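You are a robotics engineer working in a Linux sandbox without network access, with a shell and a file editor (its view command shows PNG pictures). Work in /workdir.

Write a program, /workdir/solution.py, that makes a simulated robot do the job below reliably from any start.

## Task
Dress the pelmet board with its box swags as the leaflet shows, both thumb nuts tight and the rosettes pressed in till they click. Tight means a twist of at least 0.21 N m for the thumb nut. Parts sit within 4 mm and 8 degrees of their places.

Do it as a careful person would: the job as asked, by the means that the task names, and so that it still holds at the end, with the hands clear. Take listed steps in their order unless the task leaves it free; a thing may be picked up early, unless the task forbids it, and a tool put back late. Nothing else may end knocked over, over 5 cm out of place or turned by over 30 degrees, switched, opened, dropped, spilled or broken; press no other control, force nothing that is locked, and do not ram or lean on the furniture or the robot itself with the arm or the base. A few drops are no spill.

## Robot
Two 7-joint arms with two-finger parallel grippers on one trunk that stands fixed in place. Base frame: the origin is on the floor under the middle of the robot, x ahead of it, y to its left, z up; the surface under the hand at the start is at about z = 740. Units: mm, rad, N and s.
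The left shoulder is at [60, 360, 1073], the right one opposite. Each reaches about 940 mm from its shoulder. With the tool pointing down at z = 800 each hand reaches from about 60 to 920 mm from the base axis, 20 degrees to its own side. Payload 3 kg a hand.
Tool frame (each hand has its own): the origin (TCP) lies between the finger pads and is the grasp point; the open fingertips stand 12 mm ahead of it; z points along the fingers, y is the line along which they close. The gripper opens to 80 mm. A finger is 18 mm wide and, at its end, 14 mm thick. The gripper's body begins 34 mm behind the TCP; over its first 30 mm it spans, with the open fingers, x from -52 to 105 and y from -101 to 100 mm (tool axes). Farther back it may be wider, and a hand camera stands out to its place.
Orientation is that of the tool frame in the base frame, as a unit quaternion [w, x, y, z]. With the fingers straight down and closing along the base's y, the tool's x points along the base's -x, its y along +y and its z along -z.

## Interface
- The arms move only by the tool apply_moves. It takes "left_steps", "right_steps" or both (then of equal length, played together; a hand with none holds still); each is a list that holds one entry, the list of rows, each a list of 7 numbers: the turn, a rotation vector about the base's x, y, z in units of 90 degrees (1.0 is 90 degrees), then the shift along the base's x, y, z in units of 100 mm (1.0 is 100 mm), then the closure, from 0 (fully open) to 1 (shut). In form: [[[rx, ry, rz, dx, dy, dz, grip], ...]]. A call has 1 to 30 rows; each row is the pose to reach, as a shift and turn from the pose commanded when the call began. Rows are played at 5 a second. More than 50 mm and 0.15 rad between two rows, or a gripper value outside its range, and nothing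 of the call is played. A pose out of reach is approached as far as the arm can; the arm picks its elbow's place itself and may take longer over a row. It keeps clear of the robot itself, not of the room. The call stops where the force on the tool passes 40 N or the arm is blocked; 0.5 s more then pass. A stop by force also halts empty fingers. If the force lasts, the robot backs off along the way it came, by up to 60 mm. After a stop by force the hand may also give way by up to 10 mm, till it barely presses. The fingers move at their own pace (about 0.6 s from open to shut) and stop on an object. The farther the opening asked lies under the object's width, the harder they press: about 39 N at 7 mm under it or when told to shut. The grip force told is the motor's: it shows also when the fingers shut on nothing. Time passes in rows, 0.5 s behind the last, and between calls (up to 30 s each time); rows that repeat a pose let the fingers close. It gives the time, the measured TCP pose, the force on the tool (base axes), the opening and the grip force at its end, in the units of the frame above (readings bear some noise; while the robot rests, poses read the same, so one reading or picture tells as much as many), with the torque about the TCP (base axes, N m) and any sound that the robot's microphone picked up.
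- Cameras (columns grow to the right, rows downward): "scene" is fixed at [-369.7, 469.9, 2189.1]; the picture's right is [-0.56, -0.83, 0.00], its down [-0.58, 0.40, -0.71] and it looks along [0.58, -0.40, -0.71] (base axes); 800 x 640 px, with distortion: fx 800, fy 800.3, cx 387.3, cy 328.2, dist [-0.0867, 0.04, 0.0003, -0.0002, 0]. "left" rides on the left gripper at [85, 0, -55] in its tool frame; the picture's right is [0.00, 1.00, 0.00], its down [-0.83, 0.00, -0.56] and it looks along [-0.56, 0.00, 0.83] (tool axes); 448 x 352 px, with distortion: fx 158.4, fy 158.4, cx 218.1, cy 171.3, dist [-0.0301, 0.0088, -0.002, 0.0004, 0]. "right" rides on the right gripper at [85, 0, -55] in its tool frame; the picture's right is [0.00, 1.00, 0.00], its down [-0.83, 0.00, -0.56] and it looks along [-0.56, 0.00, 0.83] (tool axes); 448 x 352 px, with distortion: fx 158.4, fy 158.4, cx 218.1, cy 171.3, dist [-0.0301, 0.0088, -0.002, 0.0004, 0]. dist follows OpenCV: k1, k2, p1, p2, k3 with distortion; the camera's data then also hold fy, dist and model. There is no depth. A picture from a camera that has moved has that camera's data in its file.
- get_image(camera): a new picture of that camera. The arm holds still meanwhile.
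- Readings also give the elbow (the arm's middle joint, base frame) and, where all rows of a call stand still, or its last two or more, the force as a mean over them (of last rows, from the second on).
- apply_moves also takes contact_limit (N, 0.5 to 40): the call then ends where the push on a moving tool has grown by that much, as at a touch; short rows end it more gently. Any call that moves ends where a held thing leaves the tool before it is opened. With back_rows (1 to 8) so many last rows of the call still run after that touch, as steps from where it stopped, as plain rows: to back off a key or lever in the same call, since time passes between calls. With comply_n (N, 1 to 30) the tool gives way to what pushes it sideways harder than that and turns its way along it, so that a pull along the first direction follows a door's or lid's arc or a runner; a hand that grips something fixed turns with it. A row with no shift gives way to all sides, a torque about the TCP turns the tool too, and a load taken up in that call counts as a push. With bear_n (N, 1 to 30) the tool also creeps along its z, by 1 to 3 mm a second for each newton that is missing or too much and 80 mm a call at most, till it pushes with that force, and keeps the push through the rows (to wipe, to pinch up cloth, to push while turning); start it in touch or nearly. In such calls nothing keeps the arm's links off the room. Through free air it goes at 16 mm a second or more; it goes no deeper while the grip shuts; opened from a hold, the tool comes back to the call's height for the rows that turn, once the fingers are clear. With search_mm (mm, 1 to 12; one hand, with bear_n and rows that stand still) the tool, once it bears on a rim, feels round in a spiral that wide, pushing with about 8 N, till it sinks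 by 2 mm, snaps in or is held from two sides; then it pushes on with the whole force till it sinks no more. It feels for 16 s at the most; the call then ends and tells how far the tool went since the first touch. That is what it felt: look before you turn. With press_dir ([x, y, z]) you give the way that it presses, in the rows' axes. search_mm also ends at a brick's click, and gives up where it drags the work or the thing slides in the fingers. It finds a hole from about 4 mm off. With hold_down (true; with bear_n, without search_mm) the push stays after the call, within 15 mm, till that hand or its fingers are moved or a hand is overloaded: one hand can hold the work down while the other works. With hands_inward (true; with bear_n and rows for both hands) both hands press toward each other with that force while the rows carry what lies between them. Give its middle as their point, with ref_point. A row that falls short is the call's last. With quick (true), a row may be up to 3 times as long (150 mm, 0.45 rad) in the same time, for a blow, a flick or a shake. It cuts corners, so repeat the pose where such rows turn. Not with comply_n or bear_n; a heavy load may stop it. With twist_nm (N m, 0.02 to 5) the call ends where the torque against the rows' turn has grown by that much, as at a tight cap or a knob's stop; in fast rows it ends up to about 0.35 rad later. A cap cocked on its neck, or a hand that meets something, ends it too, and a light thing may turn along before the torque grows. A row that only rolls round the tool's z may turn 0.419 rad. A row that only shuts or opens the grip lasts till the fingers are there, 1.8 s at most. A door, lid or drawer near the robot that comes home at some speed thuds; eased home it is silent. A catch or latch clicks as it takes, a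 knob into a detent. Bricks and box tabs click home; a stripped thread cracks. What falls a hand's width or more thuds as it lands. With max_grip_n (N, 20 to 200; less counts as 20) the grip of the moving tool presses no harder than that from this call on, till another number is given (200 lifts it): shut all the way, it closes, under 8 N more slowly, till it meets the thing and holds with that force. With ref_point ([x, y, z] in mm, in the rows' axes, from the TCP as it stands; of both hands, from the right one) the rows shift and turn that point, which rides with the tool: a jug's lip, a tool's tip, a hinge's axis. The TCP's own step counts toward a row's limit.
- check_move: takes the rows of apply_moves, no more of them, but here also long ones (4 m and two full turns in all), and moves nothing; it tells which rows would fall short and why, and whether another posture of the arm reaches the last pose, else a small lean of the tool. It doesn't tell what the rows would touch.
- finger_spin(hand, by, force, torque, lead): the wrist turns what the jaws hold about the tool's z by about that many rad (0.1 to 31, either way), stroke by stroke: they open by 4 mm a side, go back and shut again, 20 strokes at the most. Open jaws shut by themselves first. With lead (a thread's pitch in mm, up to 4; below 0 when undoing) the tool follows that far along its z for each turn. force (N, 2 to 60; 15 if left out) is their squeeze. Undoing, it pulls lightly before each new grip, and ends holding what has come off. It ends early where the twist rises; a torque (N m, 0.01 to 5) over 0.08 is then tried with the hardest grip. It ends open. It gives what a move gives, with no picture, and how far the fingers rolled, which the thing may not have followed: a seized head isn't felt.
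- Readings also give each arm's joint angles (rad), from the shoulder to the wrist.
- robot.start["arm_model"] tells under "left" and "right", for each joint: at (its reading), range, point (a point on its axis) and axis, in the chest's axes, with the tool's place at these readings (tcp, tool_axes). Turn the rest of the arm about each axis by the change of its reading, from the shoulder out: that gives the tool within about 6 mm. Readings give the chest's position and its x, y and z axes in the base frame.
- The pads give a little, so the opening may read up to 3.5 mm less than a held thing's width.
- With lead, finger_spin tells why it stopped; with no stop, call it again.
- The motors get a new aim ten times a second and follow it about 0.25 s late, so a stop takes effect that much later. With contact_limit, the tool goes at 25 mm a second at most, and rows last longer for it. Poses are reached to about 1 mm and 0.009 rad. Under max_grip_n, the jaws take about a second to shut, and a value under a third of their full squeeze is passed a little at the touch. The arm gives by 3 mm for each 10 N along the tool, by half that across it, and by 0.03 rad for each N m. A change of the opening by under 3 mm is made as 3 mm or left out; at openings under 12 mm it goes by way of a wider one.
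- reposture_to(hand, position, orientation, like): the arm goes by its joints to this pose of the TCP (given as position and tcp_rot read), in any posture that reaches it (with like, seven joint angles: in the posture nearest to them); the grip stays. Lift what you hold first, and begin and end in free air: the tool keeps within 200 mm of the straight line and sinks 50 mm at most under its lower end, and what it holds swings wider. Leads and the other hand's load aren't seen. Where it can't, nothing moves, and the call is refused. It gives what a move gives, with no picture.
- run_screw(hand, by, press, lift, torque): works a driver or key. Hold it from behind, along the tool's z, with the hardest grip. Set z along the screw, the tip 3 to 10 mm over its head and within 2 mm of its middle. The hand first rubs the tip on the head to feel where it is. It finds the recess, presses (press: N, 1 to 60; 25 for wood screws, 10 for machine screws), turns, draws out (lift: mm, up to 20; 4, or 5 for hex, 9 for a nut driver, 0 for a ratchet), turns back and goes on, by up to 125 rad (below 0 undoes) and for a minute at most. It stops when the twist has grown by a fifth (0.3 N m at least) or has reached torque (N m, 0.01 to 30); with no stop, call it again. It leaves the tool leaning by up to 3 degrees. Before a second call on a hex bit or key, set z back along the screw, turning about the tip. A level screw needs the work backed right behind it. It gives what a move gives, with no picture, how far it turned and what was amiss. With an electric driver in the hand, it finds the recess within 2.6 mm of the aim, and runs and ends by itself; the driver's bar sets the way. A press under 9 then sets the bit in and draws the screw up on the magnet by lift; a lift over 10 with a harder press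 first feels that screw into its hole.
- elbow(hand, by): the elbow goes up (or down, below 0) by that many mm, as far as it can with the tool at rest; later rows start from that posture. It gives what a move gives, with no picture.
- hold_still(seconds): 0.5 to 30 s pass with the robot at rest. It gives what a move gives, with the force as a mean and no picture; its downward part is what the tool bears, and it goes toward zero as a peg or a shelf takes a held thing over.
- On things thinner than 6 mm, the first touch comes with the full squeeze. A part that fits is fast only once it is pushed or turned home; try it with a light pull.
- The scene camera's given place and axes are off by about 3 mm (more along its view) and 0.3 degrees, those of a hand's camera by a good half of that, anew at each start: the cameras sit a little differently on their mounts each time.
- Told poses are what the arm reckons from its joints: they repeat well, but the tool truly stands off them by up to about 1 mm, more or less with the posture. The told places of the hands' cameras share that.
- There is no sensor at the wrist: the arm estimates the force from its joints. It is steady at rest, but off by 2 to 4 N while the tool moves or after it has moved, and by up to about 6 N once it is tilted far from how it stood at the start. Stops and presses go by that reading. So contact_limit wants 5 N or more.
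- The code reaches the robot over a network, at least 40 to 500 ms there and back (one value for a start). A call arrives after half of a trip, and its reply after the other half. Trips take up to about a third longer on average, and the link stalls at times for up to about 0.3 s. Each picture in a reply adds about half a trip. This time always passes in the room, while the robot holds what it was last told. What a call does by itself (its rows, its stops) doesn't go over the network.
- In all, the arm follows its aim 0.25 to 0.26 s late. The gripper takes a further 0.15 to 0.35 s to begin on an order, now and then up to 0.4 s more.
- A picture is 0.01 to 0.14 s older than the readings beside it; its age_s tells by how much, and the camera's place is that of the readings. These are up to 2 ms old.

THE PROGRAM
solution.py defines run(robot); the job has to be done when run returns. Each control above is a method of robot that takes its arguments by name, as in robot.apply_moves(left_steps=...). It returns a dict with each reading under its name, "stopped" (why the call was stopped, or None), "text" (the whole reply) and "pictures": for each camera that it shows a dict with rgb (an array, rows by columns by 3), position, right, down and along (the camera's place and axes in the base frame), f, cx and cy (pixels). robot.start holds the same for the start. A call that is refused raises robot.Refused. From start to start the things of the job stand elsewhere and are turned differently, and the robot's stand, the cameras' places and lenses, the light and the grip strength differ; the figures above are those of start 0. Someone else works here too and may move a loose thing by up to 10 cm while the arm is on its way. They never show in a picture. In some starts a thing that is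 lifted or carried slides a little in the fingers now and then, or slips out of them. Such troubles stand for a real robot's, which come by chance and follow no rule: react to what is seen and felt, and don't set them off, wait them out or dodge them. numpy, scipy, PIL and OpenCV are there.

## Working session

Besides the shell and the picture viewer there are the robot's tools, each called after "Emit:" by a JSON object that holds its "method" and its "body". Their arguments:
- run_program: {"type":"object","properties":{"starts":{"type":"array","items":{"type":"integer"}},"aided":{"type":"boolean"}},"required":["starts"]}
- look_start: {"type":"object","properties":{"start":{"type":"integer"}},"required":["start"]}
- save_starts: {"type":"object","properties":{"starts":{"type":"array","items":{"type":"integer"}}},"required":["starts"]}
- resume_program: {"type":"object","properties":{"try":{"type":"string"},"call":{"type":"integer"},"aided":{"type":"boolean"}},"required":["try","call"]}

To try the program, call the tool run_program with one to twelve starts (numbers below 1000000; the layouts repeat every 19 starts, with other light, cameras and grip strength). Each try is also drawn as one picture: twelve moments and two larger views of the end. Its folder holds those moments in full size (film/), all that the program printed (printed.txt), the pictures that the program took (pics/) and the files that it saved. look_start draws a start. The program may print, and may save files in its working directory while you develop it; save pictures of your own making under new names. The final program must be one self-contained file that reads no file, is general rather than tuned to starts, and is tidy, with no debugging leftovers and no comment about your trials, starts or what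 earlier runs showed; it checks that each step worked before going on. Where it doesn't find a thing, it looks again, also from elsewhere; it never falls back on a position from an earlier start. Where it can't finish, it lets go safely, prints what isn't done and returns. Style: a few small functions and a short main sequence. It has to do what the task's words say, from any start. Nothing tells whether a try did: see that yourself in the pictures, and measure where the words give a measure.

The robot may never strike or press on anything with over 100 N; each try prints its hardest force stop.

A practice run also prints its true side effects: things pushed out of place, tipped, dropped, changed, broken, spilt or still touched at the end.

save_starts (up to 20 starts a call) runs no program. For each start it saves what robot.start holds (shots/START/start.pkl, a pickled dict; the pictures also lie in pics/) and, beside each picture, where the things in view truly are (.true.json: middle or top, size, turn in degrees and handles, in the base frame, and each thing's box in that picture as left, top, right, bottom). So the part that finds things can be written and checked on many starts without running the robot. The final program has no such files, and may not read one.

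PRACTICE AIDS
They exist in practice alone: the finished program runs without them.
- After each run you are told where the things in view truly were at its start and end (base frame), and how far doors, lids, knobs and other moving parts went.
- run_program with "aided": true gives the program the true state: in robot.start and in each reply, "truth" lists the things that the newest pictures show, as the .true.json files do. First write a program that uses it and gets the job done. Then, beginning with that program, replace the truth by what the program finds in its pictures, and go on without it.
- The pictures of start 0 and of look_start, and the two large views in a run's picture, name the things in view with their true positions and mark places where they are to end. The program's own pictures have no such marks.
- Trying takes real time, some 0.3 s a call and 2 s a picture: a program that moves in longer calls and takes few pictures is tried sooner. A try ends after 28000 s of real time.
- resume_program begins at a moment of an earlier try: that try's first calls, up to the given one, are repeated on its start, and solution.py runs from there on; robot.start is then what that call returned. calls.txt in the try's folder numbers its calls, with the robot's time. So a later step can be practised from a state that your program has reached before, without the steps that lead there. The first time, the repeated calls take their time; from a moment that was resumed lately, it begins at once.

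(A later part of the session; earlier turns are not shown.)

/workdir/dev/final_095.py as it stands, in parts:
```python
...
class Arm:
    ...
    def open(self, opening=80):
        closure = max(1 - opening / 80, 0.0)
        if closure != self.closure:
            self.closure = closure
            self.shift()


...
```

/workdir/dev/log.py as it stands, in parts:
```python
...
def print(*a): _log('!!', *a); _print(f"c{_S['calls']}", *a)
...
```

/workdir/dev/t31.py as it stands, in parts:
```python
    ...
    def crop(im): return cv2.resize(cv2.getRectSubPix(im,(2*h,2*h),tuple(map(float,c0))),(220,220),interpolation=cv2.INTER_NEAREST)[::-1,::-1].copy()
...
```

Emit:
{"method": "run_program", "body": {"starts": [308,309,310,311,312,313,314,315,316,317,318,338]}}

```text
start 308: the program ran to its end; ended at 1078 s after 365 calls; force stops 0; side effects: none; picture: runs/095_start308/film.png
truly, at the start (base frame, mm): sample swag middle [587.0, 235.0, 815.0], turned -90.0 degrees; sample swag middle [587.0, -535.0, 815.0], turned -90.0 degrees; pleated tail middle [733.0, 160.0, 832.0], turned -90.0 degrees; pleated tail middle [733.0, -460.0, 832.0], turned -90.0 degrees; fabric bell middle [732.0, 260.0, 858.0], turned -90.0 degrees; cover strip middle [667.0, -142.0, 756.0], turned -99.0 degrees; thumb nut middle [555.0, -64.0, 747.0], turned -104.0 degrees; gold rosette middle [760.0, -554.0, 814.0], turned -90.0 degrees; thumb nut middle [551.0, -140.0, 747.0], turned -95.0 degrees; gold rosette middle [760.0, -626.0, 814.0], turned -90.0 degrees
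truly, at the end (base frame, mm): sample swag middle [727.0, -37.0, 870.0], turned -90.0 degrees; sample swag middle [726.0, -265.0, 870.0], turned -90.0 degrees; pleated tail middle [724.0, 51.0, 852.0], turned -90.0 degrees; pleated tail middle [723.0, -353.0, 852.0], turned -90.0 degrees; fabric bell middle [722.0, -151.0, 877.0], turned -90.0 degrees; cover strip middle [751.0, -150.0, 943.0], turned -90.0 degrees; thumb nut middle [764.0, -40.0, 956.0], turned -112.0 degrees; gold rosette middle [715.0, -352.0, 943.0], turned -90.0 degrees; thumb nut middle [764.0, -260.0, 956.0], turned -98.0 degrees; gold rosette middle [715.0, 52.0, 943.0], turned -90.0 degrees

start 309: the program ran to its end; ended at 1370 s after 479 calls; force stops 0; side effects: none; picture: runs/095_start309/film.png
truly, at the start (base frame, mm): sample swag middle [587.0, 235.0, 815.0], turned -90.0 degrees; sample swag middle [587.0, -535.0, 815.0], turned -90.0 degrees; pleated tail middle [733.0, 160.0, 832.0], turned -90.0 degrees; pleated tail middle [733.0, -460.0, 832.0], turned -90.0 degrees; fabric bell middle [732.0, 260.0, 858.0], turned -90.0 degrees; cover strip middle [641.0, -157.0, 756.0], turned -87.0 degrees; thumb nut middle [552.0, -100.0, 747.0], turned -100.0 degrees; gold rosette middle [760.0, -554.0, 814.0], turned -90.0 degrees; thumb nut middle [552.0, -173.0, 747.0], turned -115.0 degrees; gold rosette middle [760.0, -626.0, 814.0], turned -90.0 degrees
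truly, at the end (base frame, mm): sample swag middle [727.0, -36.0, 870.0], turned -90.0 degrees; sample swag middle [726.0, -265.0, 870.0], turned -90.0 degrees; pleated tail middle [724.0, 52.0, 852.0], turned -90.0 degrees; pleated tail middle [723.0, -352.0, 851.0], turned -90.0 degrees; fabric bell middle [721.0, -151.0, 878.0], turned -90.0 degrees; cover strip middle [751.0, -149.0, 943.0], turned -90.0 degrees; thumb nut middle [764.0, -40.0, 956.0], turned -142.0 degrees; gold rosette middle [713.0, -351.0, 943.0], turned -90.0 degrees; thumb nut middle [764.0, -260.0, 956.0], turned -172.0 degrees; gold rosette middle [716.0, 53.0, 943.0], turned -91.0 degrees
stopped in row 5 (right hand): the held thing left the tool; 7 more tries
stopped in row 3 (left hand): the held thing left the tool; 7 more tries
stopped in row 5 (right hand): the held thing left the tool; 7 more tries
the rosette does not sit in its place; 7 more tries

start 310: the program ran to its end; ended at 1105 s after 379 calls; force stops 0; side effects: none; picture: runs/095_start310/film.png
truly, at the start (base frame, mm): sample swag middle [587.0, 235.0, 815.0], turned -90.0 degrees; sample swag middle [587.0, -535.0, 815.0], turned -90.0 degrees; pleated tail middle [733.0, 160.0, 832.0], turned -90.0 degrees; pleated tail middle [733.0, -460.0, 832.0], turned -90.0 degrees; fabric bell middle [732.0, 260.0, 858.0], turned -90.0 degrees; cover strip middle [679.0, -151.0, 756.0], turned -88.0 degrees; thumb nut middle [558.0, -123.0, 747.0], turned -122.0 degrees; gold rosette middle [760.0, -554.0, 814.0], turned -90.0 degrees; thumb nut middle [561.0, -233.0, 747.0], turned -81.0 degrees; gold rosette middle [760.0, -626.0, 814.0], turned -90.0 degrees
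truly, at the end (base frame, mm): sample swag middle [727.0, -36.0, 870.0], turned -90.0 degrees; sample swag middle [727.0, -265.0, 870.0], turned -90.0 degrees; pleated tail middle [724.0, 52.0, 851.0], turned -90.0 degrees; pleated tail middle [723.0, -353.0, 851.0], turned -90.0 degrees; fabric bell middle [722.0, -150.0, 878.0], turned -90.0 degrees; cover strip middle [752.0, -151.0, 943.0], turned -90.0 degrees; thumb nut middle [764.0, -260.0, 956.0], turned -126.0 degrees; gold rosette middle [715.0, -353.0, 943.0], turned -90.0 degrees; thumb nut middle [764.0, -40.0, 956.0], turned -90.0 degrees; gold rosette middle [715.0, 51.0, 943.0], turned -90.0 degrees

start 311: the program ran to its end; ended at 1045 s after 389 calls; force stops 0; side effects: none; picture: runs/095_start311/film.png
truly, at the start (base frame, mm): sample swag middle [587.0, 235.0, 815.0], turned -90.0 degrees; sample swag middle [587.0, -535.0, 815.0], turned -90.0 degrees; pleated tail middle [733.0, 160.0, 832.0], turned -90.0 degrees; pleated tail middle [733.0, -460.0, 832.0], turned -90.0 degrees; fabric bell middle [732.0, 260.0, 858.0], turned -90.0 degrees; cover strip middle [650.0, -135.0, 756.0], turned -86.0 degrees; thumb nut middle [554.0, -52.0, 747.0], turned -74.0 degrees; gold rosette middle [760.0, -554.0, 814.0], turned -90.0 degrees; thumb nut middle [550.0, -140.0, 747.0], turned -80.0 degrees; gold rosette middle [760.0, -626.0, 814.0], turned -90.0 degrees
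truly, at the end (base frame, mm): sample swag middle [726.0, -36.0, 870.0], turned -90.0 degrees; sample swag middle [727.0, -265.0, 870.0], turned -90.0 degrees; pleated tail middle [723.0, 52.0, 851.0], turned -90.0 degrees; pleated tail middle [724.0, -353.0, 852.0], turned -90.0 degrees; fabric bell middle [721.0, -149.0, 878.0], turned -91.0 degrees; cover strip middle [752.0, -150.0, 943.0], turned -90.0 degrees; thumb nut middle [764.0, -260.0, 956.0], turned -77.0 degrees; gold rosette middle [715.0, -352.0, 943.0], turned -90.0 degrees; thumb nut middle [764.0, -40.0, 956.0], turned -75.0 degrees; gold rosette middle [716.0, 52.0, 943.0], turned -90.0 degrees
stopped in row 4 (left hand): the held thing left the tool; 7 more tries
stopped in row 6 (right hand): the held thing left the tool; 7 more tries

start 312: the program ran to its end; ended at 1088 s after 376 calls; force stops 0; side effects: none; picture: runs/095_start312/film.png
truly, at the start (base frame, mm): sample swag middle [587.0, 235.0, 815.0], turned -90.0 degrees; sample swag middle [587.0, -535.0, 815.0], turned -90.0 degrees; pleated tail middle [733.0, 160.0, 832.0], turned -90.0 degrees; pleated tail middle [733.0, -460.0, 832.0], turned -90.0 degrees; fabric bell middle [732.0, 260.0, 858.0], turned -90.0 degrees; cover strip middle [645.0, -170.0, 756.0], turned -91.0 degrees; thumb nut middle [560.0, -121.0, 747.0], turned -105.0 degrees; gold rosette middle [761.0, -554.0, 814.0], turned -90.0 degrees; thumb nut middle [557.0, -189.0, 747.0], turned -74.0 degrees; gold rosette middle [761.0, -626.0, 814.0], turned -90.0 degrees
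truly, at the end (base frame, mm): sample swag middle [726.0, -35.0, 870.0], turned -90.0 degrees; sample swag middle [726.0, -265.0, 870.0], turned -90.0 degrees; pleated tail middle [723.0, 53.0, 852.0], turned -90.0 degrees; pleated tail middle [723.0, -353.0, 852.0], turned -90.0 degrees; fabric bell middle [722.0, -150.0, 877.0], turned -90.0 degrees; cover strip middle [751.0, -149.0, 943.0], turned -90.0 degrees; thumb nut middle [764.0, -40.0, 956.0], turned -129.0 degrees; gold rosette middle [715.0, -351.0, 943.0], turned -90.0 degrees; thumb nut middle [764.0, -260.0, 956.0], turned -81.0 degrees; gold rosette middle [715.0, 53.0, 943.0], turned -90.0 degrees

start 313: the program ran to its end; ended at 1288 s after 484 calls; force stops 0; side effects: none; picture: runs/095_start313/film.png
truly, at the start (base frame, mm): sample swag middle [587.0, 235.0, 815.0], turned -90.0 degrees; sample swag middle [587.0, -535.0, 815.0], turned -90.0 degrees; pleated tail middle [733.0, 160.0, 832.0], turned -90.0 degrees; pleated tail middle [733.0, -460.0, 832.0], turned -90.0 degrees; fabric bell middle [732.0, 260.0, 858.0], turned -90.0 degrees; cover strip middle [684.0, -147.0, 756.0], turned -89.0 degrees; thumb nut middle [598.0, -89.0, 747.0], turned -63.0 degrees; gold rosette middle [760.0, -554.0, 814.0], turned -90.0 degrees; thumb nut middle [617.0, -241.0, 747.0], turned -79.0 degrees; gold rosette middle [760.0, -626.0, 814.0], turned -90.0 degrees
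truly, at the end (base frame, mm): sample swag middle [726.0, -36.0, 870.0], turned -90.0 degrees; sample swag middle [726.0, -265.0, 870.0], turned -90.0 degrees; pleated tail middle [723.0, 52.0, 852.0], turned -90.0 degrees; pleated tail middle [723.0, -352.0, 852.0], turned -90.0 degrees; fabric bell middle [722.0, -151.0, 877.0], turned -90.0 degrees; cover strip middle [751.0, -150.0, 943.0], turned -90.0 degrees; thumb nut middle [764.0, -40.0, 956.0], turned -62.0 degrees; gold rosette middle [715.0, -352.0, 943.0], turned -90.0 degrees; thumb nut middle [764.0, -260.0, 956.0], turned -47.0 degrees; gold rosette middle [713.0, 52.0, 943.0], turned -90.0 degrees
stopped in row 4 (left hand): the held thing left the tool; 7 more tries
stopped in row 8 (right hand): the held thing left the tool; 7 more tries

start 314: the program ran to its end; ended at 978 s after 355 calls; force stops 0; side effects: none; picture: runs/095_start314/film.png
truly, at the start (base frame, mm): sample swag middle [587.0, 235.0, 815.0], turned -90.0 degrees; sample swag middle [587.0, -535.0, 815.0], turned -90.0 degrees; pleated tail middle [733.0, 160.0, 832.0], turned -90.0 degrees; pleated tail middle [733.0, -460.0, 832.0], turned -90.0 degrees; fabric bell middle [732.0, 260.0, 858.0], turned -90.0 degrees; cover strip middle [641.0, -142.0, 756.0], turned -89.0 degrees; thumb nut middle [546.0, -117.0, 747.0], turned -81.0 degrees; gold rosette middle [760.0, -554.0, 814.0], turned -90.0 degrees; thumb nut middle [577.0, -243.0, 747.0], turned -85.0 degrees; gold rosette middle [760.0, -626.0, 814.0], turned -90.0 degrees
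truly, at the end (base frame, mm): sample swag middle [726.0, -36.0, 870.0], turned -90.0 degrees; sample swag middle [727.0, -265.0, 870.0], turned -90.0 degrees; pleated tail middle [722.0, 52.0, 851.0], turned -90.0 degrees; pleated tail middle [724.0, -353.0, 852.0], turned -90.0 degrees; fabric bell middle [721.0, -150.0, 878.0], turned -90.0 degrees; cover strip middle [752.0, -150.0, 943.0], turned -90.0 degrees; thumb nut middle [764.0, -260.0, 956.0], turned -84.0 degrees; gold rosette middle [715.0, -352.0, 943.0], turned -90.0 degrees; thumb nut middle [764.0, -40.0, 956.0], turned -70.0 degrees; gold rosette middle [716.0, 52.0, 943.0], turned -90.0 degrees

start 315: the program ran to its end; ended at 1077 s after 368 calls; force stops 0; side effects: none; picture: runs/095_start315/film.png
truly, at the start (base frame, mm): sample swag middle [587.0, 235.0, 815.0], turned -90.0 degrees; sample swag middle [587.0, -535.0, 815.0], turned -90.0 degrees; pleated tail middle [733.0, 160.0, 832.0], turned -90.0 degrees; pleated tail middle [733.0, -460.0, 832.0], turned -90.0 degrees; fabric bell middle [732.0, 260.0, 858.0], turned -90.0 degrees; cover strip middle [654.0, -150.0, 756.0], turned -96.0 degrees; thumb nut middle [549.0, -105.0, 747.0], turned -70.0 degrees; gold rosette middle [760.0, -554.0, 814.0], turned -90.0 degrees; thumb nut middle [546.0, -242.0, 747.0], turned -93.0 degrees; gold rosette middle [760.0, -626.0, 814.0], turned -90.0 degrees
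truly, at the end (base frame, mm): sample swag middle [726.0, -36.0, 870.0], turned -90.0 degrees; sample swag middle [726.0, -265.0, 870.0], turned -90.0 degrees; pleated tail middle [723.0, 52.0, 851.0], turned -90.0 degrees; pleated tail middle [724.0, -353.0, 852.0], turned -90.0 degrees; fabric bell middle [722.0, -150.0, 878.0], turned -90.0 degrees; cover strip middle [752.0, -150.0, 943.0], turned -90.0 degrees; thumb nut middle [764.0, -260.0, 956.0], turned -77.0 degrees; gold rosette middle [716.0, -352.0, 943.0], turned -90.0 degrees; thumb nut middle [764.0, -40.0, 956.0], turned -104.0 degrees; gold rosette middle [715.0, 52.0, 943.0], turned -90.0 degrees

start 316: the program ran to its end; ended at 1092 s after 344 calls; force stops 0; side effects: none; picture: runs/095_start316/film.png
truly, at the start (base frame, mm): sample swag middle [587.0, 235.0, 815.0], turned -90.0 degrees; sample swag middle [587.0, -535.0, 815.0], turned -90.0 degrees; pleated tail middle [733.0, 160.0, 832.0], turned -90.0 degrees; pleated tail middle [733.0, -460.0, 832.0], turned -90.0 degrees; fabric bell middle [732.0, 260.0, 858.0], turned -90.0 degrees; cover strip middle [677.0, -140.0, 756.0], turned -94.0 degrees; thumb nut middle [555.0, -13.0, 747.0], turned -107.0 degrees; gold rosette middle [761.0, -554.0, 814.0], turned -90.0 degrees; thumb nut middle [550.0, -263.0, 747.0], turned -116.0 degrees; gold rosette middle [761.0, -626.0, 814.0], turned -90.0 degrees
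truly, at the end (base frame, mm): sample swag middle [726.0, -36.0, 870.0], turned -90.0 degrees; sample swag middle [727.0, -264.0, 870.0], turned -90.0 degrees; pleated tail middle [723.0, 52.0, 851.0], turned -90.0 degrees; pleated tail middle [723.0, -352.0, 852.0], turned -90.0 degrees; fabric bell middle [722.0, -150.0, 877.0], turned -90.0 degrees; cover strip middle [752.0, -150.0, 943.0], turned -90.0 degrees; thumb nut middle [764.0, -260.0, 956.0], turned -127.0 degrees; gold rosette middle [714.0, -352.0, 943.0], turned -90.0 degrees; thumb nut middle [764.0, -40.0, 956.0], turned -125.0 degrees; gold rosette middle [716.0, 52.0, 943.0], turned -90.0 degrees

start 317: the program ran to its end; ended at 1051 s after 376 calls; force stops 0; side effects: none; picture: runs/095_start317/film.png
truly, at the start (base frame, mm): sample swag middle [587.0, 235.0, 815.0], turned -90.0 degrees; sample swag middle [587.0, -535.0, 815.0], turned -90.0 degrees; pleated tail middle [733.0, 160.0, 832.0], turned -90.0 degrees; pleated tail middle [733.0, -460.0, 832.0], turned -90.0 degrees; fabric bell middle [732.0, 260.0, 858.0], turned -90.0 degrees; cover strip middle [650.0, -132.0, 756.0], turned -90.0 degrees; thumb nut middle [562.0, -8.0, 747.0], turned -110.0 degrees; gold rosette middle [760.0, -554.0, 814.0], turned -90.0 degrees; thumb nut middle [558.0, -251.0, 747.0], turned -93.0 degrees; gold rosette middle [760.0, -626.0, 814.0], turned -90.0 degrees
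truly, at the end (base frame, mm): sample swag middle [727.0, -36.0, 870.0], turned -90.0 degrees; sample swag middle [727.0, -265.0, 870.0], turned -90.0 degrees; pleated tail middle [724.0, 52.0, 851.0], turned -90.0 degrees; pleated tail middle [723.0, -353.0, 852.0], turned -91.0 degrees; fabric bell middle [722.0, -151.0, 877.0], turned -90.0 degrees; cover strip middle [752.0, -151.0, 943.0], turned -90.0 degrees; thumb nut middle [764.0, -260.0, 956.0], turned -124.0 degrees; gold rosette middle [715.0, -353.0, 943.0], turned -90.0 degrees; thumb nut middle [764.0, -40.0, 956.0], turned -86.0 degrees; gold rosette middle [715.0, 51.0, 943.0], turned -90.0 degrees
the thumb nut is not where it was; 7 more tries

start 318: the program ran to its end; ended at 937 s after 334 calls; force stops 0; side effects: none; picture: runs/095_start318/film.png
truly, at the start (base frame, mm): sample swag middle [587.0, 235.0, 815.0], turned -90.0 degrees; sample swag middle [587.0, -535.0, 815.0], turned -90.0 degrees; pleated tail middle [733.0, 160.0, 832.0], turned -90.0 degrees; pleated tail middle [733.0, -460.0, 832.0], turned -90.0 degrees; fabric bell middle [732.0, 260.0, 858.0], turned -90.0 degrees; cover strip middle [656.0, -137.0, 756.0], turned -92.0 degrees; thumb nut middle [550.0, -16.0, 747.0], turned -109.0 degrees; gold rosette middle [760.0, -554.0, 814.0], turned -90.0 degrees; thumb nut middle [559.0, -253.0, 747.0], turned -112.0 degrees; gold rosette middle [760.0, -626.0, 814.0], turned -90.0 degrees
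truly, at the end (base frame, mm): sample swag middle [727.0, -36.0, 870.0], turned -90.0 degrees; sample swag middle [726.0, -265.0, 870.0], turned -90.0 degrees; pleated tail middle [723.0, 52.0, 851.0], turned -91.0 degrees; pleated tail middle [723.0, -353.0, 852.0], turned -90.0 degrees; fabric bell middle [722.0, -151.0, 878.0], turned -91.0 degrees; cover strip middle [751.0, -150.0, 943.0], turned -90.0 degrees; thumb nut middle [764.0, -40.0, 956.0], turned -116.0 degrees; gold rosette middle [714.0, -352.0, 943.0], turned -90.0 degrees; thumb nut middle [764.0, -260.0, 956.0], turned -115.0 degrees; gold rosette middle [714.0, 52.0, 943.0], turned -90.0 degrees

start 338: the program ran to its end; ended at 1095 s after 361 calls; force stops 0; side effects: none; picture: runs/095_start338/film.png
truly, at the start (base frame, mm): sample swag middle [581.0, -249.0, 815.0], turned -135.0 degrees; sample swag middle [37.0, -793.0, 815.0], turned -135.0 degrees; pleated tail middle [632.0, -405.0, 832.0], turned -135.0 degrees; pleated tail middle [193.0, -844.0, 832.0], turned -135.0 degrees; fabric bell middle [701.0, -334.0, 858.0], turned -135.0 degrees; cover strip middle [365.0, -569.0, 756.0], turned -137.0 degrees; thumb nut middle [324.0, -480.0, 747.0], turned -151.0 degrees; gold rosette middle [146.0, -930.0, 814.0], turned -135.0 degrees; thumb nut middle [244.0, -556.0, 747.0], turned -119.0 degrees; gold rosette middle [95.0, -980.0, 814.0], turned -135.0 degrees
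truly, at the end (base frame, mm): sample swag middle [488.0, -540.0, 870.0], turned -135.0 degrees; sample swag middle [327.0, -701.0, 870.0], turned -135.0 degrees; pleated tail middle [548.0, -475.0, 852.0], turned -135.0 degrees; pleated tail middle [263.0, -761.0, 852.0], turned -135.0 degrees; fabric bell middle [404.0, -617.0, 878.0], turned -135.0 degrees; cover strip middle [426.0, -637.0, 943.0], turned -135.0 degrees; thumb nut middle [356.0, -724.0, 956.0], turned -169.0 degrees; gold rosette middle [257.0, -754.0, 943.0], turned -135.0 degrees; thumb nut middle [512.0, -569.0, 956.0], turned -124.0 degrees; gold rosette middle [542.0, -468.0, 943.0], turned -135.0 degrees
```

```bash
cd /workdir; tail -62 runs/095_start309/calls.txt | awk '{printf "%s:%s:%s ", $1, $2, substr($4,1,5)}'; echo; python3 - <<'E'
from PIL import Image, ImageDraw
import glob
fs=sorted(glob.glob('runs/095_start309/pics/*_right.png'))[-10:]
print([f.split('/')[-1] for f in fs])
W=Image.new('RGB',(400*5,300*2))
for i,f in enumerate(fs):
    im=Image.open(f).crop((118,100,318,250+0)).resize((400,300),Image.LANCZOS); ImageDraw.Draw(im).text((4,4),f.split('/')[-1],fill='white'); W.paste(im,(400*(i%5),300*(i//5)))
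W.save('view/a.png')
E
```

```text
418:1248.6:apply 419:1248.8:get_i 420:1250.8:apply 421:1253.5:apply 422:1255.9:apply 423:1257.4:apply 424:1259.3:apply 425:1260.6:apply 426:1262.7:apply 427:1264.3:apply 428:1268.8:apply 429:1270.5:apply 430:1270.7:get_i 431:1273.4:apply 432:1274.7:apply 433:1275.8:apply 434:1277.0:apply 435:1281.1:apply 436:1283.0:apply 437:1284.8:apply 438:1285.0:get_i 439:1286.4:apply 440:1291.7:apply 441:1296.0:apply 442:1298.6:apply 443:1300.5:apply 444:1302.3:apply 445:1305.7:apply 446:1308.2:apply 447:1309.3:apply 448:1311.0:apply 449:1311.3:get_i 450:1312.5:apply 451:1316.7:apply 452:1318.8:apply 453:1321.4:apply 454:1321.6:get_i 455:1324.2:apply 456:1331.3:apply 457:1331.6:get_i 458:1333.3:apply 459:1336.0:apply 460:1338.4:apply 461:1339.9:apply 462:1341.8:apply 463:1343.2:apply 464:1345.3:apply 465:1346.9:apply 466:1348.4:apply 467:1350.1:apply 468:1350.3:get_i 469:1352.9:apply 470:1354.3:apply 471:1355.4:apply 472:1356.5:apply 473:1357.7:apply 474:1361.8:apply 475:1363.6:apply 476:1365.3:apply 477:1365.5:get_i 478:1366.8:apply 479:1369.9:apply 
['453_right.png', '464_right.png', '468_right.png', '471_right.png', '482_right.png', '490_right.png', '507_right.png', '510_right.png', '521_right.png', '531_right.png']
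```

View /workdir/view/a.png

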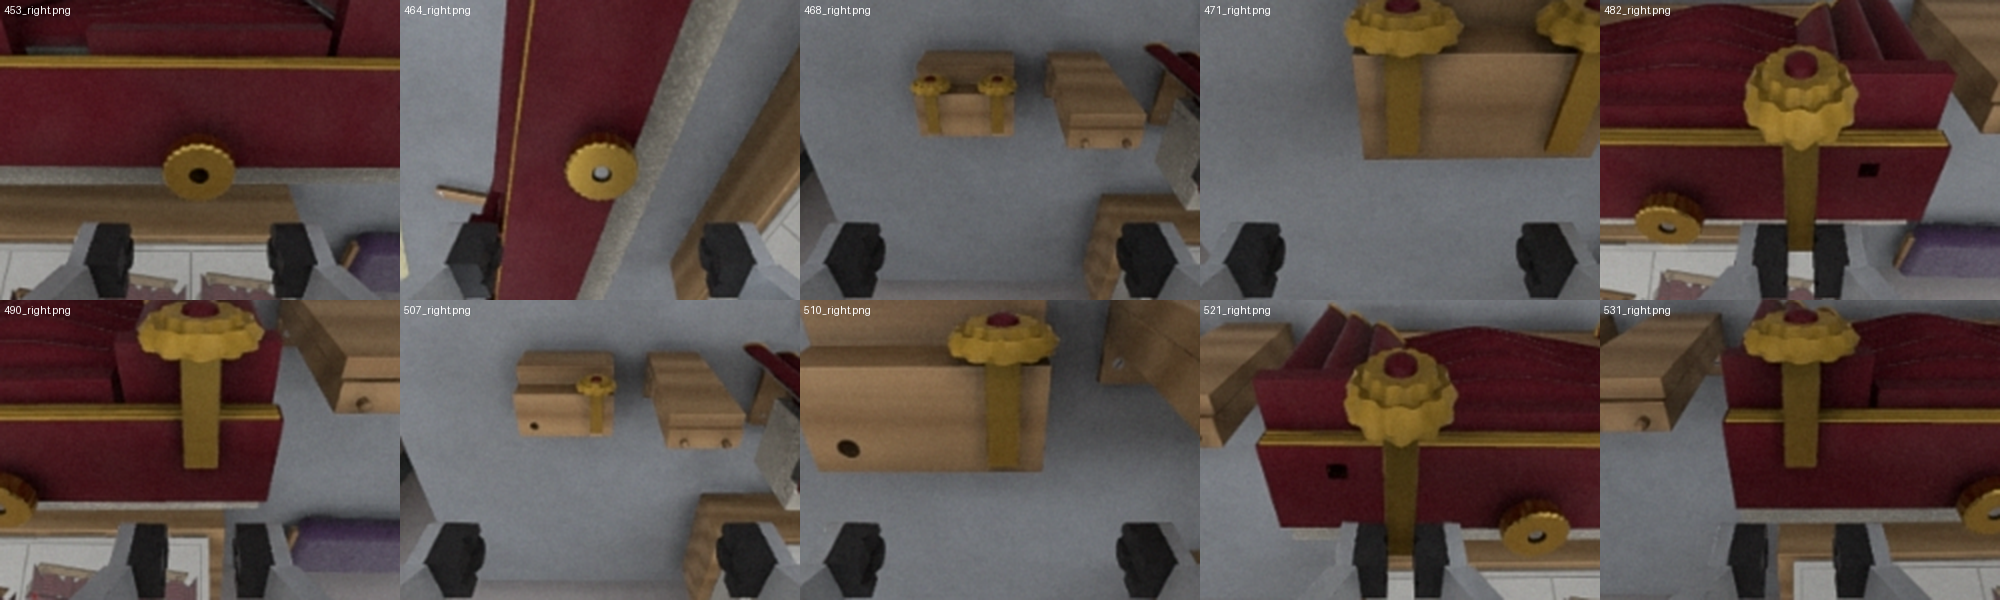

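Emit:
{"method": "run_program", "body": {"starts": [320,321,322,323,324,325,326,327,328,329,330,357]}}

```text
start 320: the program ran to its end; ended at 1231 s after 367 calls; force stops 0; side effects: none; picture: runs/096_start320/film.png
truly, at the start (base frame, mm): sample swag middle [587.0, 235.0, 815.0], turned -90.0 degrees; sample swag middle [587.0, -535.0, 815.0], turned -90.0 degrees; pleated tail middle [733.0, 160.0, 832.0], turned -90.0 degrees; pleated tail middle [733.0, -460.0, 832.0], turned -90.0 degrees; fabric bell middle [732.0, 260.0, 858.0], turned -90.0 degrees; cover strip middle [674.0, -169.0, 756.0], turned -86.0 degrees; thumb nut middle [547.0, -76.0, 747.0], turned -82.0 degrees; gold rosette middle [760.0, -554.0, 814.0], turned -90.0 degrees; thumb nut middle [563.0, -249.0, 747.0], turned -107.0 degrees; gold rosette middle [760.0, -626.0, 814.0], turned -90.0 degrees
truly, at the end (base frame, mm): sample swag middle [727.0, -37.0, 870.0], turned -90.0 degrees; sample swag middle [727.0, -265.0, 870.0], turned -90.0 degrees; pleated tail middle [724.0, 52.0, 852.0], turned -90.0 degrees; pleated tail middle [723.0, -353.0, 852.0], turned -90.0 degrees; fabric bell middle [722.0, -150.0, 878.0], turned -90.0 degrees; cover strip middle [752.0, -149.0, 943.0], turned -90.0 degrees; thumb nut middle [764.0, -40.0, 956.0], turned -89.0 degrees; gold rosette middle [715.0, -351.0, 943.0], turned -90.0 degrees; thumb nut middle [764.0, -260.0, 956.0], turned -122.0 degrees; gold rosette middle [716.0, 53.0, 943.0], turned -90.0 degrees

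start 321: the program ran to its end; ended at 965 s after 366 calls; force stops 0; side effects: none; picture: runs/096_start321/film.png
truly, at the start (base frame, mm): sample swag middle [587.0, 235.0, 815.0], turned -90.0 degrees; sample swag middle [587.0, -535.0, 815.0], turned -90.0 degrees; pleated tail middle [733.0, 160.0, 832.0], turned -90.0 degrees; pleated tail middle [733.0, -460.0, 832.0], turned -90.0 degrees; fabric bell middle [732.0, 260.0, 858.0], turned -90.0 degrees; cover strip middle [646.0, -141.0, 756.0], turned -86.0 degrees; thumb nut middle [543.0, -99.0, 747.0], turned -86.0 degrees; gold rosette middle [760.0, -554.0, 814.0], turned -90.0 degrees; thumb nut middle [548.0, -214.0, 747.0], turned -82.0 degrees; gold rosette middle [760.0, -626.0, 814.0], turned -90.0 degrees
truly, at the end (base frame, mm): sample swag middle [726.0, -36.0, 870.0], turned -90.0 degrees; sample swag middle [727.0, -265.0, 870.0], turned -90.0 degrees; pleated tail middle [723.0, 52.0, 852.0], turned -90.0 degrees; pleated tail middle [723.0, -352.0, 852.0], turned -90.0 degrees; fabric bell middle [721.0, -150.0, 878.0], turned -90.0 degrees; cover strip middle [751.0, -150.0, 943.0], turned -90.0 degrees; thumb nut middle [764.0, -40.0, 956.0], turned -95.0 degrees; gold rosette middle [714.0, -352.0, 943.0], turned -90.0 degrees; thumb nut middle [764.0, -260.0, 956.0], turned -94.0 degrees; gold rosette middle [715.0, 52.0, 943.0], turned -90.0 degrees

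start 322: the program ran to its end; ended at 1042 s after 361 calls; force stops 0; side effects: none; picture: runs/096_start322/film.png
truly, at the start (base frame, mm): sample swag middle [587.0, 235.0, 815.0], turned -90.0 degrees; sample swag middle [587.0, -535.0, 815.0], turned -90.0 degrees; pleated tail middle [733.0, 160.0, 832.0], turned -90.0 degrees; pleated tail middle [733.0, -460.0, 832.0], turned -90.0 degrees; fabric bell middle [732.0, 260.0, 858.0], turned -90.0 degrees; cover strip middle [656.0, -150.0, 756.0], turned -88.0 degrees; thumb nut middle [566.0, -109.0, 747.0], turned -114.0 degrees; gold rosette middle [760.0, -554.0, 814.0], turned -90.0 degrees; thumb nut middle [546.0, -185.0, 747.0], turned -79.0 degrees; gold rosette middle [760.0, -626.0, 814.0], turned -90.0 degrees
truly, at the end (base frame, mm): sample swag middle [726.0, -36.0, 870.0], turned -90.0 degrees; sample swag middle [727.0, -265.0, 870.0], turned -90.0 degrees; pleated tail middle [723.0, 52.0, 852.0], turned -90.0 degrees; pleated tail middle [724.0, -353.0, 852.0], turned -90.0 degrees; fabric bell middle [722.0, -150.0, 877.0], turned -90.0 degrees; cover strip middle [751.0, -150.0, 943.0], turned -90.0 degrees; thumb nut middle [764.0, -260.0, 956.0], turned -124.0 degrees; gold rosette middle [715.0, -352.0, 943.0], turned -90.0 degrees; thumb nut middle [764.0, -40.0, 956.0], turned -91.0 degrees; gold rosette middle [714.0, 52.0, 943.0], turned -90.0 degrees

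start 323: the program ran to its end; ended at 1036 s after 363 calls; force stops 0; side effects: none; picture: runs/096_start323/film.png
truly, at the start (base frame, mm): sample swag middle [587.0, 235.0, 815.0], turned -90.0 degrees; sample swag middle [587.0, -535.0, 815.0], turned -90.0 degrees; pleated tail middle [733.0, 160.0, 832.0], turned -90.0 degrees; pleated tail middle [733.0, -460.0, 832.0], turned -90.0 degrees; fabric bell middle [732.0, 260.0, 858.0], turned -90.0 degrees; cover strip middle [647.0, -173.0, 756.0], turned -90.0 degrees; thumb nut middle [576.0, -149.0, 747.0], turned -62.0 degrees; gold rosette middle [760.0, -554.0, 814.0], turned -90.0 degrees; thumb nut middle [548.0, -91.0, 747.0], turned -84.0 degrees; gold rosette middle [760.0, -626.0, 814.0], turned -90.0 degrees
truly, at the end (base frame, mm): sample swag middle [727.0, -36.0, 870.0], turned -90.0 degrees; sample swag middle [726.0, -265.0, 870.0], turned -90.0 degrees; pleated tail middle [723.0, 52.0, 852.0], turned -89.0 degrees; pleated tail middle [723.0, -353.0, 852.0], turned -90.0 degrees; fabric bell middle [722.0, -151.0, 877.0], turned -90.0 degrees; cover strip middle [750.0, -150.0, 943.0], turned -90.0 degrees; thumb nut middle [764.0, -40.0, 956.0], turned -76.0 degrees; gold rosette middle [714.0, -352.0, 943.0], turned -90.0 degrees; thumb nut middle [764.0, -260.0, 956.0], turned -74.0 degrees; gold rosette middle [714.0, 52.0, 943.0], turned -90.0 degrees

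start 324: the program ran to its end; ended at 1105 s after 368 calls; force stops 0; side effects: none; picture: runs/096_start324/film.png
truly, at the start (base frame, mm): sample swag middle [587.0, 235.0, 815.0], turned -90.0 degrees; sample swag middle [587.0, -535.0, 815.0], turned -90.0 degrees; pleated tail middle [733.0, 160.0, 832.0], turned -90.0 degrees; pleated tail middle [733.0, -460.0, 832.0], turned -90.0 degrees; fabric bell middle [732.0, 260.0, 858.0], turned -90.0 degrees; cover strip middle [665.0, -131.0, 756.0], turned -95.0 degrees; thumb nut middle [560.0, -51.0, 747.0], turned -120.0 degrees; gold rosette middle [760.0, -554.0, 814.0], turned -90.0 degrees; thumb nut middle [583.0, -154.0, 747.0], turned -87.0 degrees; gold rosette middle [760.0, -626.0, 814.0], turned -90.0 degrees
truly, at the end (base frame, mm): sample swag middle [726.0, -36.0, 870.0], turned -90.0 degrees; sample swag middle [727.0, -265.0, 870.0], turned -90.0 degrees; pleated tail middle [723.0, 52.0, 851.0], turned -90.0 degrees; pleated tail middle [724.0, -353.0, 851.0], turned -90.0 degrees; fabric bell middle [722.0, -150.0, 878.0], turned -90.0 degrees; cover strip middle [751.0, -150.0, 943.0], turned -90.0 degrees; thumb nut middle [764.0, -40.0, 956.0], turned -151.0 degrees; gold rosette middle [715.0, -352.0, 943.0], turned -90.0 degrees; thumb nut middle [764.0, -260.0, 956.0], turned -79.0 degrees; gold rosette middle [715.0, 52.0, 943.0], turned -90.0 degrees

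start 325: the program ran to its end; ended at 1164 s after 387 calls; force stops 0; side effects: none; picture: runs/096_start325/film.png
truly, at the start (base frame, mm): sample swag middle [587.0, 235.0, 815.0], turned -90.0 degrees; sample swag middle [587.0, -535.0, 815.0], turned -90.0 degrees; pleated tail middle [733.0, 160.0, 832.0], turned -90.0 degrees; pleated tail middle [733.0, -460.0, 832.0], turned -90.0 degrees; fabric bell middle [732.0, 260.0, 858.0], turned -90.0 degrees; cover strip middle [650.0, -171.0, 756.0], turned -90.0 degrees; thumb nut middle [586.0, -142.0, 747.0], turned -96.0 degrees; gold rosette middle [760.0, -554.0, 814.0], turned -90.0 degrees; thumb nut middle [573.0, -209.0, 747.0], turned -102.0 degrees; gold rosette middle [760.0, -626.0, 814.0], turned -90.0 degrees
truly, at the end (base frame, mm): sample swag middle [727.0, -36.0, 870.0], turned -90.0 degrees; sample swag middle [727.0, -265.0, 870.0], turned -90.0 degrees; pleated tail middle [724.0, 52.0, 851.0], turned -90.0 degrees; pleated tail middle [723.0, -352.0, 852.0], turned -90.0 degrees; fabric bell middle [722.0, -150.0, 878.0], turned -90.0 degrees; cover strip middle [751.0, -150.0, 943.0], turned -90.0 degrees; thumb nut middle [764.0, -40.0, 956.0], turned -32.0 degrees; gold rosette middle [716.0, -352.0, 943.0], turned -90.0 degrees; thumb nut middle [764.0, -260.0, 956.0], turned -129.0 degrees; gold rosette middle [714.0, 52.0, 943.0], turned -90.0 degrees
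stopped in row 3 (right hand): the held thing left the tool; 7 more tries

start 326: the program ran to its end; ended at 998 s after 365 calls; force stops 0; side effects: none; picture: runs/096_start326/film.png
truly, at the start (base frame, mm): sample swag middle [587.0, 235.0, 815.0], turned -90.0 degrees; sample swag middle [587.0, -535.0, 815.0], turned -90.0 degrees; pleated tail middle [733.0, 160.0, 832.0], turned -90.0 degrees; pleated tail middle [733.0, -460.0, 832.0], turned -90.0 degrees; fabric bell middle [732.0, 260.0, 858.0], turned -90.0 degrees; cover strip middle [657.0, -127.0, 756.0], turned -90.0 degrees; thumb nut middle [576.0, -159.0, 747.0], turned -100.0 degrees; gold rosette middle [760.0, -554.0, 814.0], turned -90.0 degrees; thumb nut middle [569.0, -102.0, 747.0], turned -119.0 degrees; gold rosette middle [760.0, -626.0, 814.0], turned -90.0 degrees
truly, at the end (base frame, mm): sample swag middle [726.0, -36.0, 870.0], turned -90.0 degrees; sample swag middle [727.0, -265.0, 870.0], turned -90.0 degrees; pleated tail middle [722.0, 52.0, 852.0], turned -90.0 degrees; pleated tail middle [724.0, -352.0, 852.0], turned -90.0 degrees; fabric bell middle [722.0, -150.0, 878.0], turned -90.0 degrees; cover strip middle [752.0, -149.0, 943.0], turned -90.0 degrees; thumb nut middle [764.0, -40.0, 956.0], turned -110.0 degrees; gold rosette middle [716.0, -351.0, 943.0], turned -90.0 degrees; thumb nut middle [764.0, -260.0, 956.0], turned -96.0 degrees; gold rosette middle [715.0, 53.0, 943.0], turned -90.0 degrees

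start 327: the program ran to its end; ended at 1151 s after 459 calls; force stops 0; side effects: none; picture: runs/096_start327/film.png
truly, at the start (base frame, mm): sample swag middle [587.0, 235.0, 815.0], turned -90.0 degrees; sample swag middle [587.0, -535.0, 815.0], turned -90.0 degrees; pleated tail middle [733.0, 160.0, 832.0], turned -90.0 degrees; pleated tail middle [733.0, -460.0, 832.0], turned -90.0 degrees; fabric bell middle [732.0, 260.0, 858.0], turned -90.0 degrees; cover strip middle [667.0, -142.0, 756.0], turned -99.0 degrees; thumb nut middle [555.0, -64.0, 747.0], turned -103.0 degrees; gold rosette middle [761.0, -554.0, 814.0], turned -90.0 degrees; thumb nut middle [551.0, -140.0, 747.0], turned -95.0 degrees; gold rosette middle [761.0, -626.0, 814.0], turned -90.0 degrees
truly, at the end (base frame, mm): sample swag middle [727.0, -35.0, 870.0], turned -90.0 degrees; sample swag middle [727.0, -265.0, 870.0], turned -90.0 degrees; pleated tail middle [723.0, 52.0, 852.0], turned -90.0 degrees; pleated tail middle [723.0, -353.0, 852.0], turned -90.0 degrees; fabric bell middle [722.0, -150.0, 878.0], turned -90.0 degrees; cover strip middle [751.0, -150.0, 943.0], turned -90.0 degrees; thumb nut middle [764.0, -260.0, 956.0], turned -125.0 degrees; gold rosette middle [714.0, -352.0, 943.0], turned -90.0 degrees; thumb nut middle [764.0, -40.0, 956.0], turned -109.0 degrees; gold rosette middle [715.0, 52.0, 943.0], turned -90.0 degrees
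the cover strip is no longer as it was gripped; 7 more tries
stopped in row 4 (right hand): the held thing left the tool; 7 more tries

start 328: the program ran to its end; ended at 993 s after 381 calls; force stops 0; side effects: none; picture: runs/096_start328/film.png
truly, at the start (base frame, mm): sample swag middle [587.0, 235.0, 815.0], turned -90.0 degrees; sample swag middle [587.0, -535.0, 815.0], turned -90.0 degrees; pleated tail middle [733.0, 160.0, 832.0], turned -90.0 degrees; pleated tail middle [733.0, -460.0, 832.0], turned -90.0 degrees; fabric bell middle [732.0, 260.0, 858.0], turned -90.0 degrees; cover strip middle [641.0, -157.0, 756.0], turned -87.0 degrees; thumb nut middle [552.0, -100.0, 747.0], turned -100.0 degrees; gold rosette middle [760.0, -554.0, 814.0], turned -90.0 degrees; thumb nut middle [552.0, -173.0, 747.0], turned -115.0 degrees; gold rosette middle [760.0, -626.0, 814.0], turned -90.0 degrees
truly, at the end (base frame, mm): sample swag middle [727.0, -36.0, 870.0], turned -90.0 degrees; sample swag middle [726.0, -265.0, 870.0], turned -90.0 degrees; pleated tail middle [724.0, 52.0, 851.0], turned -90.0 degrees; pleated tail middle [723.0, -353.0, 852.0], turned -90.0 degrees; fabric bell middle [722.0, -151.0, 878.0], turned -90.0 degrees; cover strip middle [751.0, -150.0, 943.0], turned -90.0 degrees; thumb nut middle [764.0, -40.0, 956.0], turned -115.0 degrees; gold rosette middle [715.0, -352.0, 943.0], turned -90.0 degrees; thumb nut middle [764.0, -260.0, 956.0], turned -121.0 degrees; gold rosette middle [713.0, 52.0, 943.0], turned -90.0 degrees
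the rosette does not sit in its place; 7 more tries

start 329: the program ran to its end; ended at 1150 s after 361 calls; force stops 0; side effects: none; picture: runs/096_start329/film.png
truly, at the start (base frame, mm): sample swag middle [587.0, 235.0, 815.0], turned -90.0 degrees; sample swag middle [587.0, -535.0, 815.0], turned -90.0 degrees; pleated tail middle [733.0, 160.0, 832.0], turned -90.0 degrees; pleated tail middle [733.0, -460.0, 832.0], turned -90.0 degrees; fabric bell middle [732.0, 260.0, 858.0], turned -90.0 degrees; cover strip middle [679.0, -151.0, 756.0], turned -88.0 degrees; thumb nut middle [558.0, -123.0, 747.0], turned -122.0 degrees; gold rosette middle [760.0, -554.0, 814.0], turned -90.0 degrees; thumb nut middle [561.0, -233.0, 747.0], turned -81.0 degrees; gold rosette middle [760.0, -626.0, 814.0], turned -90.0 degrees
truly, at the end (base frame, mm): sample swag middle [727.0, -36.0, 870.0], turned -90.0 degrees; sample swag middle [727.0, -265.0, 870.0], turned -90.0 degrees; pleated tail middle [723.0, 52.0, 852.0], turned -90.0 degrees; pleated tail middle [722.0, -353.0, 851.0], turned -90.0 degrees; fabric bell middle [722.0, -150.0, 878.0], turned -90.0 degrees; cover strip middle [751.0, -150.0, 943.0], turned -90.0 degrees; thumb nut middle [764.0, -260.0, 956.0], turned -124.0 degrees; gold rosette middle [715.0, -352.0, 943.0], turned -90.0 degrees; thumb nut middle [764.0, -40.0, 956.0], turned -93.0 degrees; gold rosette middle [714.0, 52.0, 943.0], turned -90.0 degrees
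stopped in row 6 (right hand): the held thing left the tool; 7 more tries
the rosette does not sit in its place; 7 more tries

start 330: the program ran to its end; ended at 1124 s after 358 calls; force stops 0; side effects: none; picture: runs/096_start330/film.png
truly, at the start (base frame, mm): sample swag middle [587.0, 235.0, 815.0], turned -90.0 degrees; sample swag middle [587.0, -535.0, 815.0], turned -90.0 degrees; pleated tail middle [733.0, 160.0, 832.0], turned -90.0 degrees; pleated tail middle [733.0, -460.0, 832.0], turned -90.0 degrees; fabric bell middle [732.0, 260.0, 858.0], turned -90.0 degrees; cover strip middle [650.0, -135.0, 756.0], turned -86.0 degrees; thumb nut middle [554.0, -52.0, 747.0], turned -74.0 degrees; gold rosette middle [760.0, -554.0, 814.0], turned -90.0 degrees; thumb nut middle [550.0, -140.0, 747.0], turned -80.0 degrees; gold rosette middle [760.0, -626.0, 814.0], turned -90.0 degrees
truly, at the end (base frame, mm): sample swag middle [727.0, -36.0, 870.0], turned -90.0 degrees; sample swag middle [726.0, -265.0, 870.0], turned -90.0 degrees; pleated tail middle [723.0, 51.0, 852.0], turned -90.0 degrees; pleated tail middle [723.0, -353.0, 852.0], turned -90.0 degrees; fabric bell middle [721.0, -151.0, 878.0], turned -89.0 degrees; cover strip middle [751.0, -150.0, 943.0], turned -90.0 degrees; thumb nut middle [764.0, -40.0, 956.0], turned -76.0 degrees; gold rosette middle [715.0, -351.0, 944.0], turned -90.0 degrees; thumb nut middle [764.0, -260.0, 956.0], turned -86.0 degrees; gold rosette middle [714.0, 52.0, 943.0], turned -90.0 degrees

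start 357: the program ran to its end; ended at 961 s after 371 calls; force stops 0; side effects: none; picture: runs/096_start357/film.png
truly, at the start (base frame, mm): sample swag middle [581.0, -249.0, 815.0], turned -135.0 degrees; sample swag middle [37.0, -793.0, 815.0], turned -135.0 degrees; pleated tail middle [632.0, -405.0, 832.0], turned -135.0 degrees; pleated tail middle [193.0, -844.0, 832.0], turned -135.0 degrees; fabric bell middle [701.0, -334.0, 858.0], turned -135.0 degrees; cover strip middle [365.0, -569.0, 756.0], turned -137.0 degrees; thumb nut middle [324.0, -480.0, 747.0], turned -151.0 degrees; gold rosette middle [146.0, -930.0, 814.0], turned -135.0 degrees; thumb nut middle [244.0, -556.0, 747.0], turned -119.0 degrees; gold rosette middle [95.0, -980.0, 814.0], turned -135.0 degrees
truly, at the end (base frame, mm): sample swag middle [488.0, -540.0, 870.0], turned -135.0 degrees; sample swag middle [327.0, -701.0, 870.0], turned -135.0 degrees; pleated tail middle [549.0, -476.0, 851.0], turned -135.0 degrees; pleated tail middle [183.0, -780.0, 765.0], turned 127.0 degrees; fabric bell middle [405.0, -617.0, 877.0], turned -135.0 degrees; cover strip middle [321.0, -524.0, 756.0], turned -135.0 degrees; thumb nut middle [368.0, -397.0, 747.0], turned -151.0 degrees; thumb nut middle [193.0, -576.0, 747.0], turned -118.0 degrees
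stopped in row 3 (right hand): the held thing left the tool; 7 more tries
the tail lies out of reach; 6 more tries
the tail lies out of reach; 5 more tries
the tail lies out of reach; 4 more tries
the tail lies out of reach; 3 more tries
the tail lies out of reach; 2 more tries
the tail lies out of reach; 1 more tries
the tail lies out of reach; 0 more tries
Gave up: the tail lies out of reach. Not done: the right tail, the cover strip, the right thumb nut, tightening it, the left thumb nut, tightening it, the left rosette, pressing it in, the right rosette, pressing it in
```

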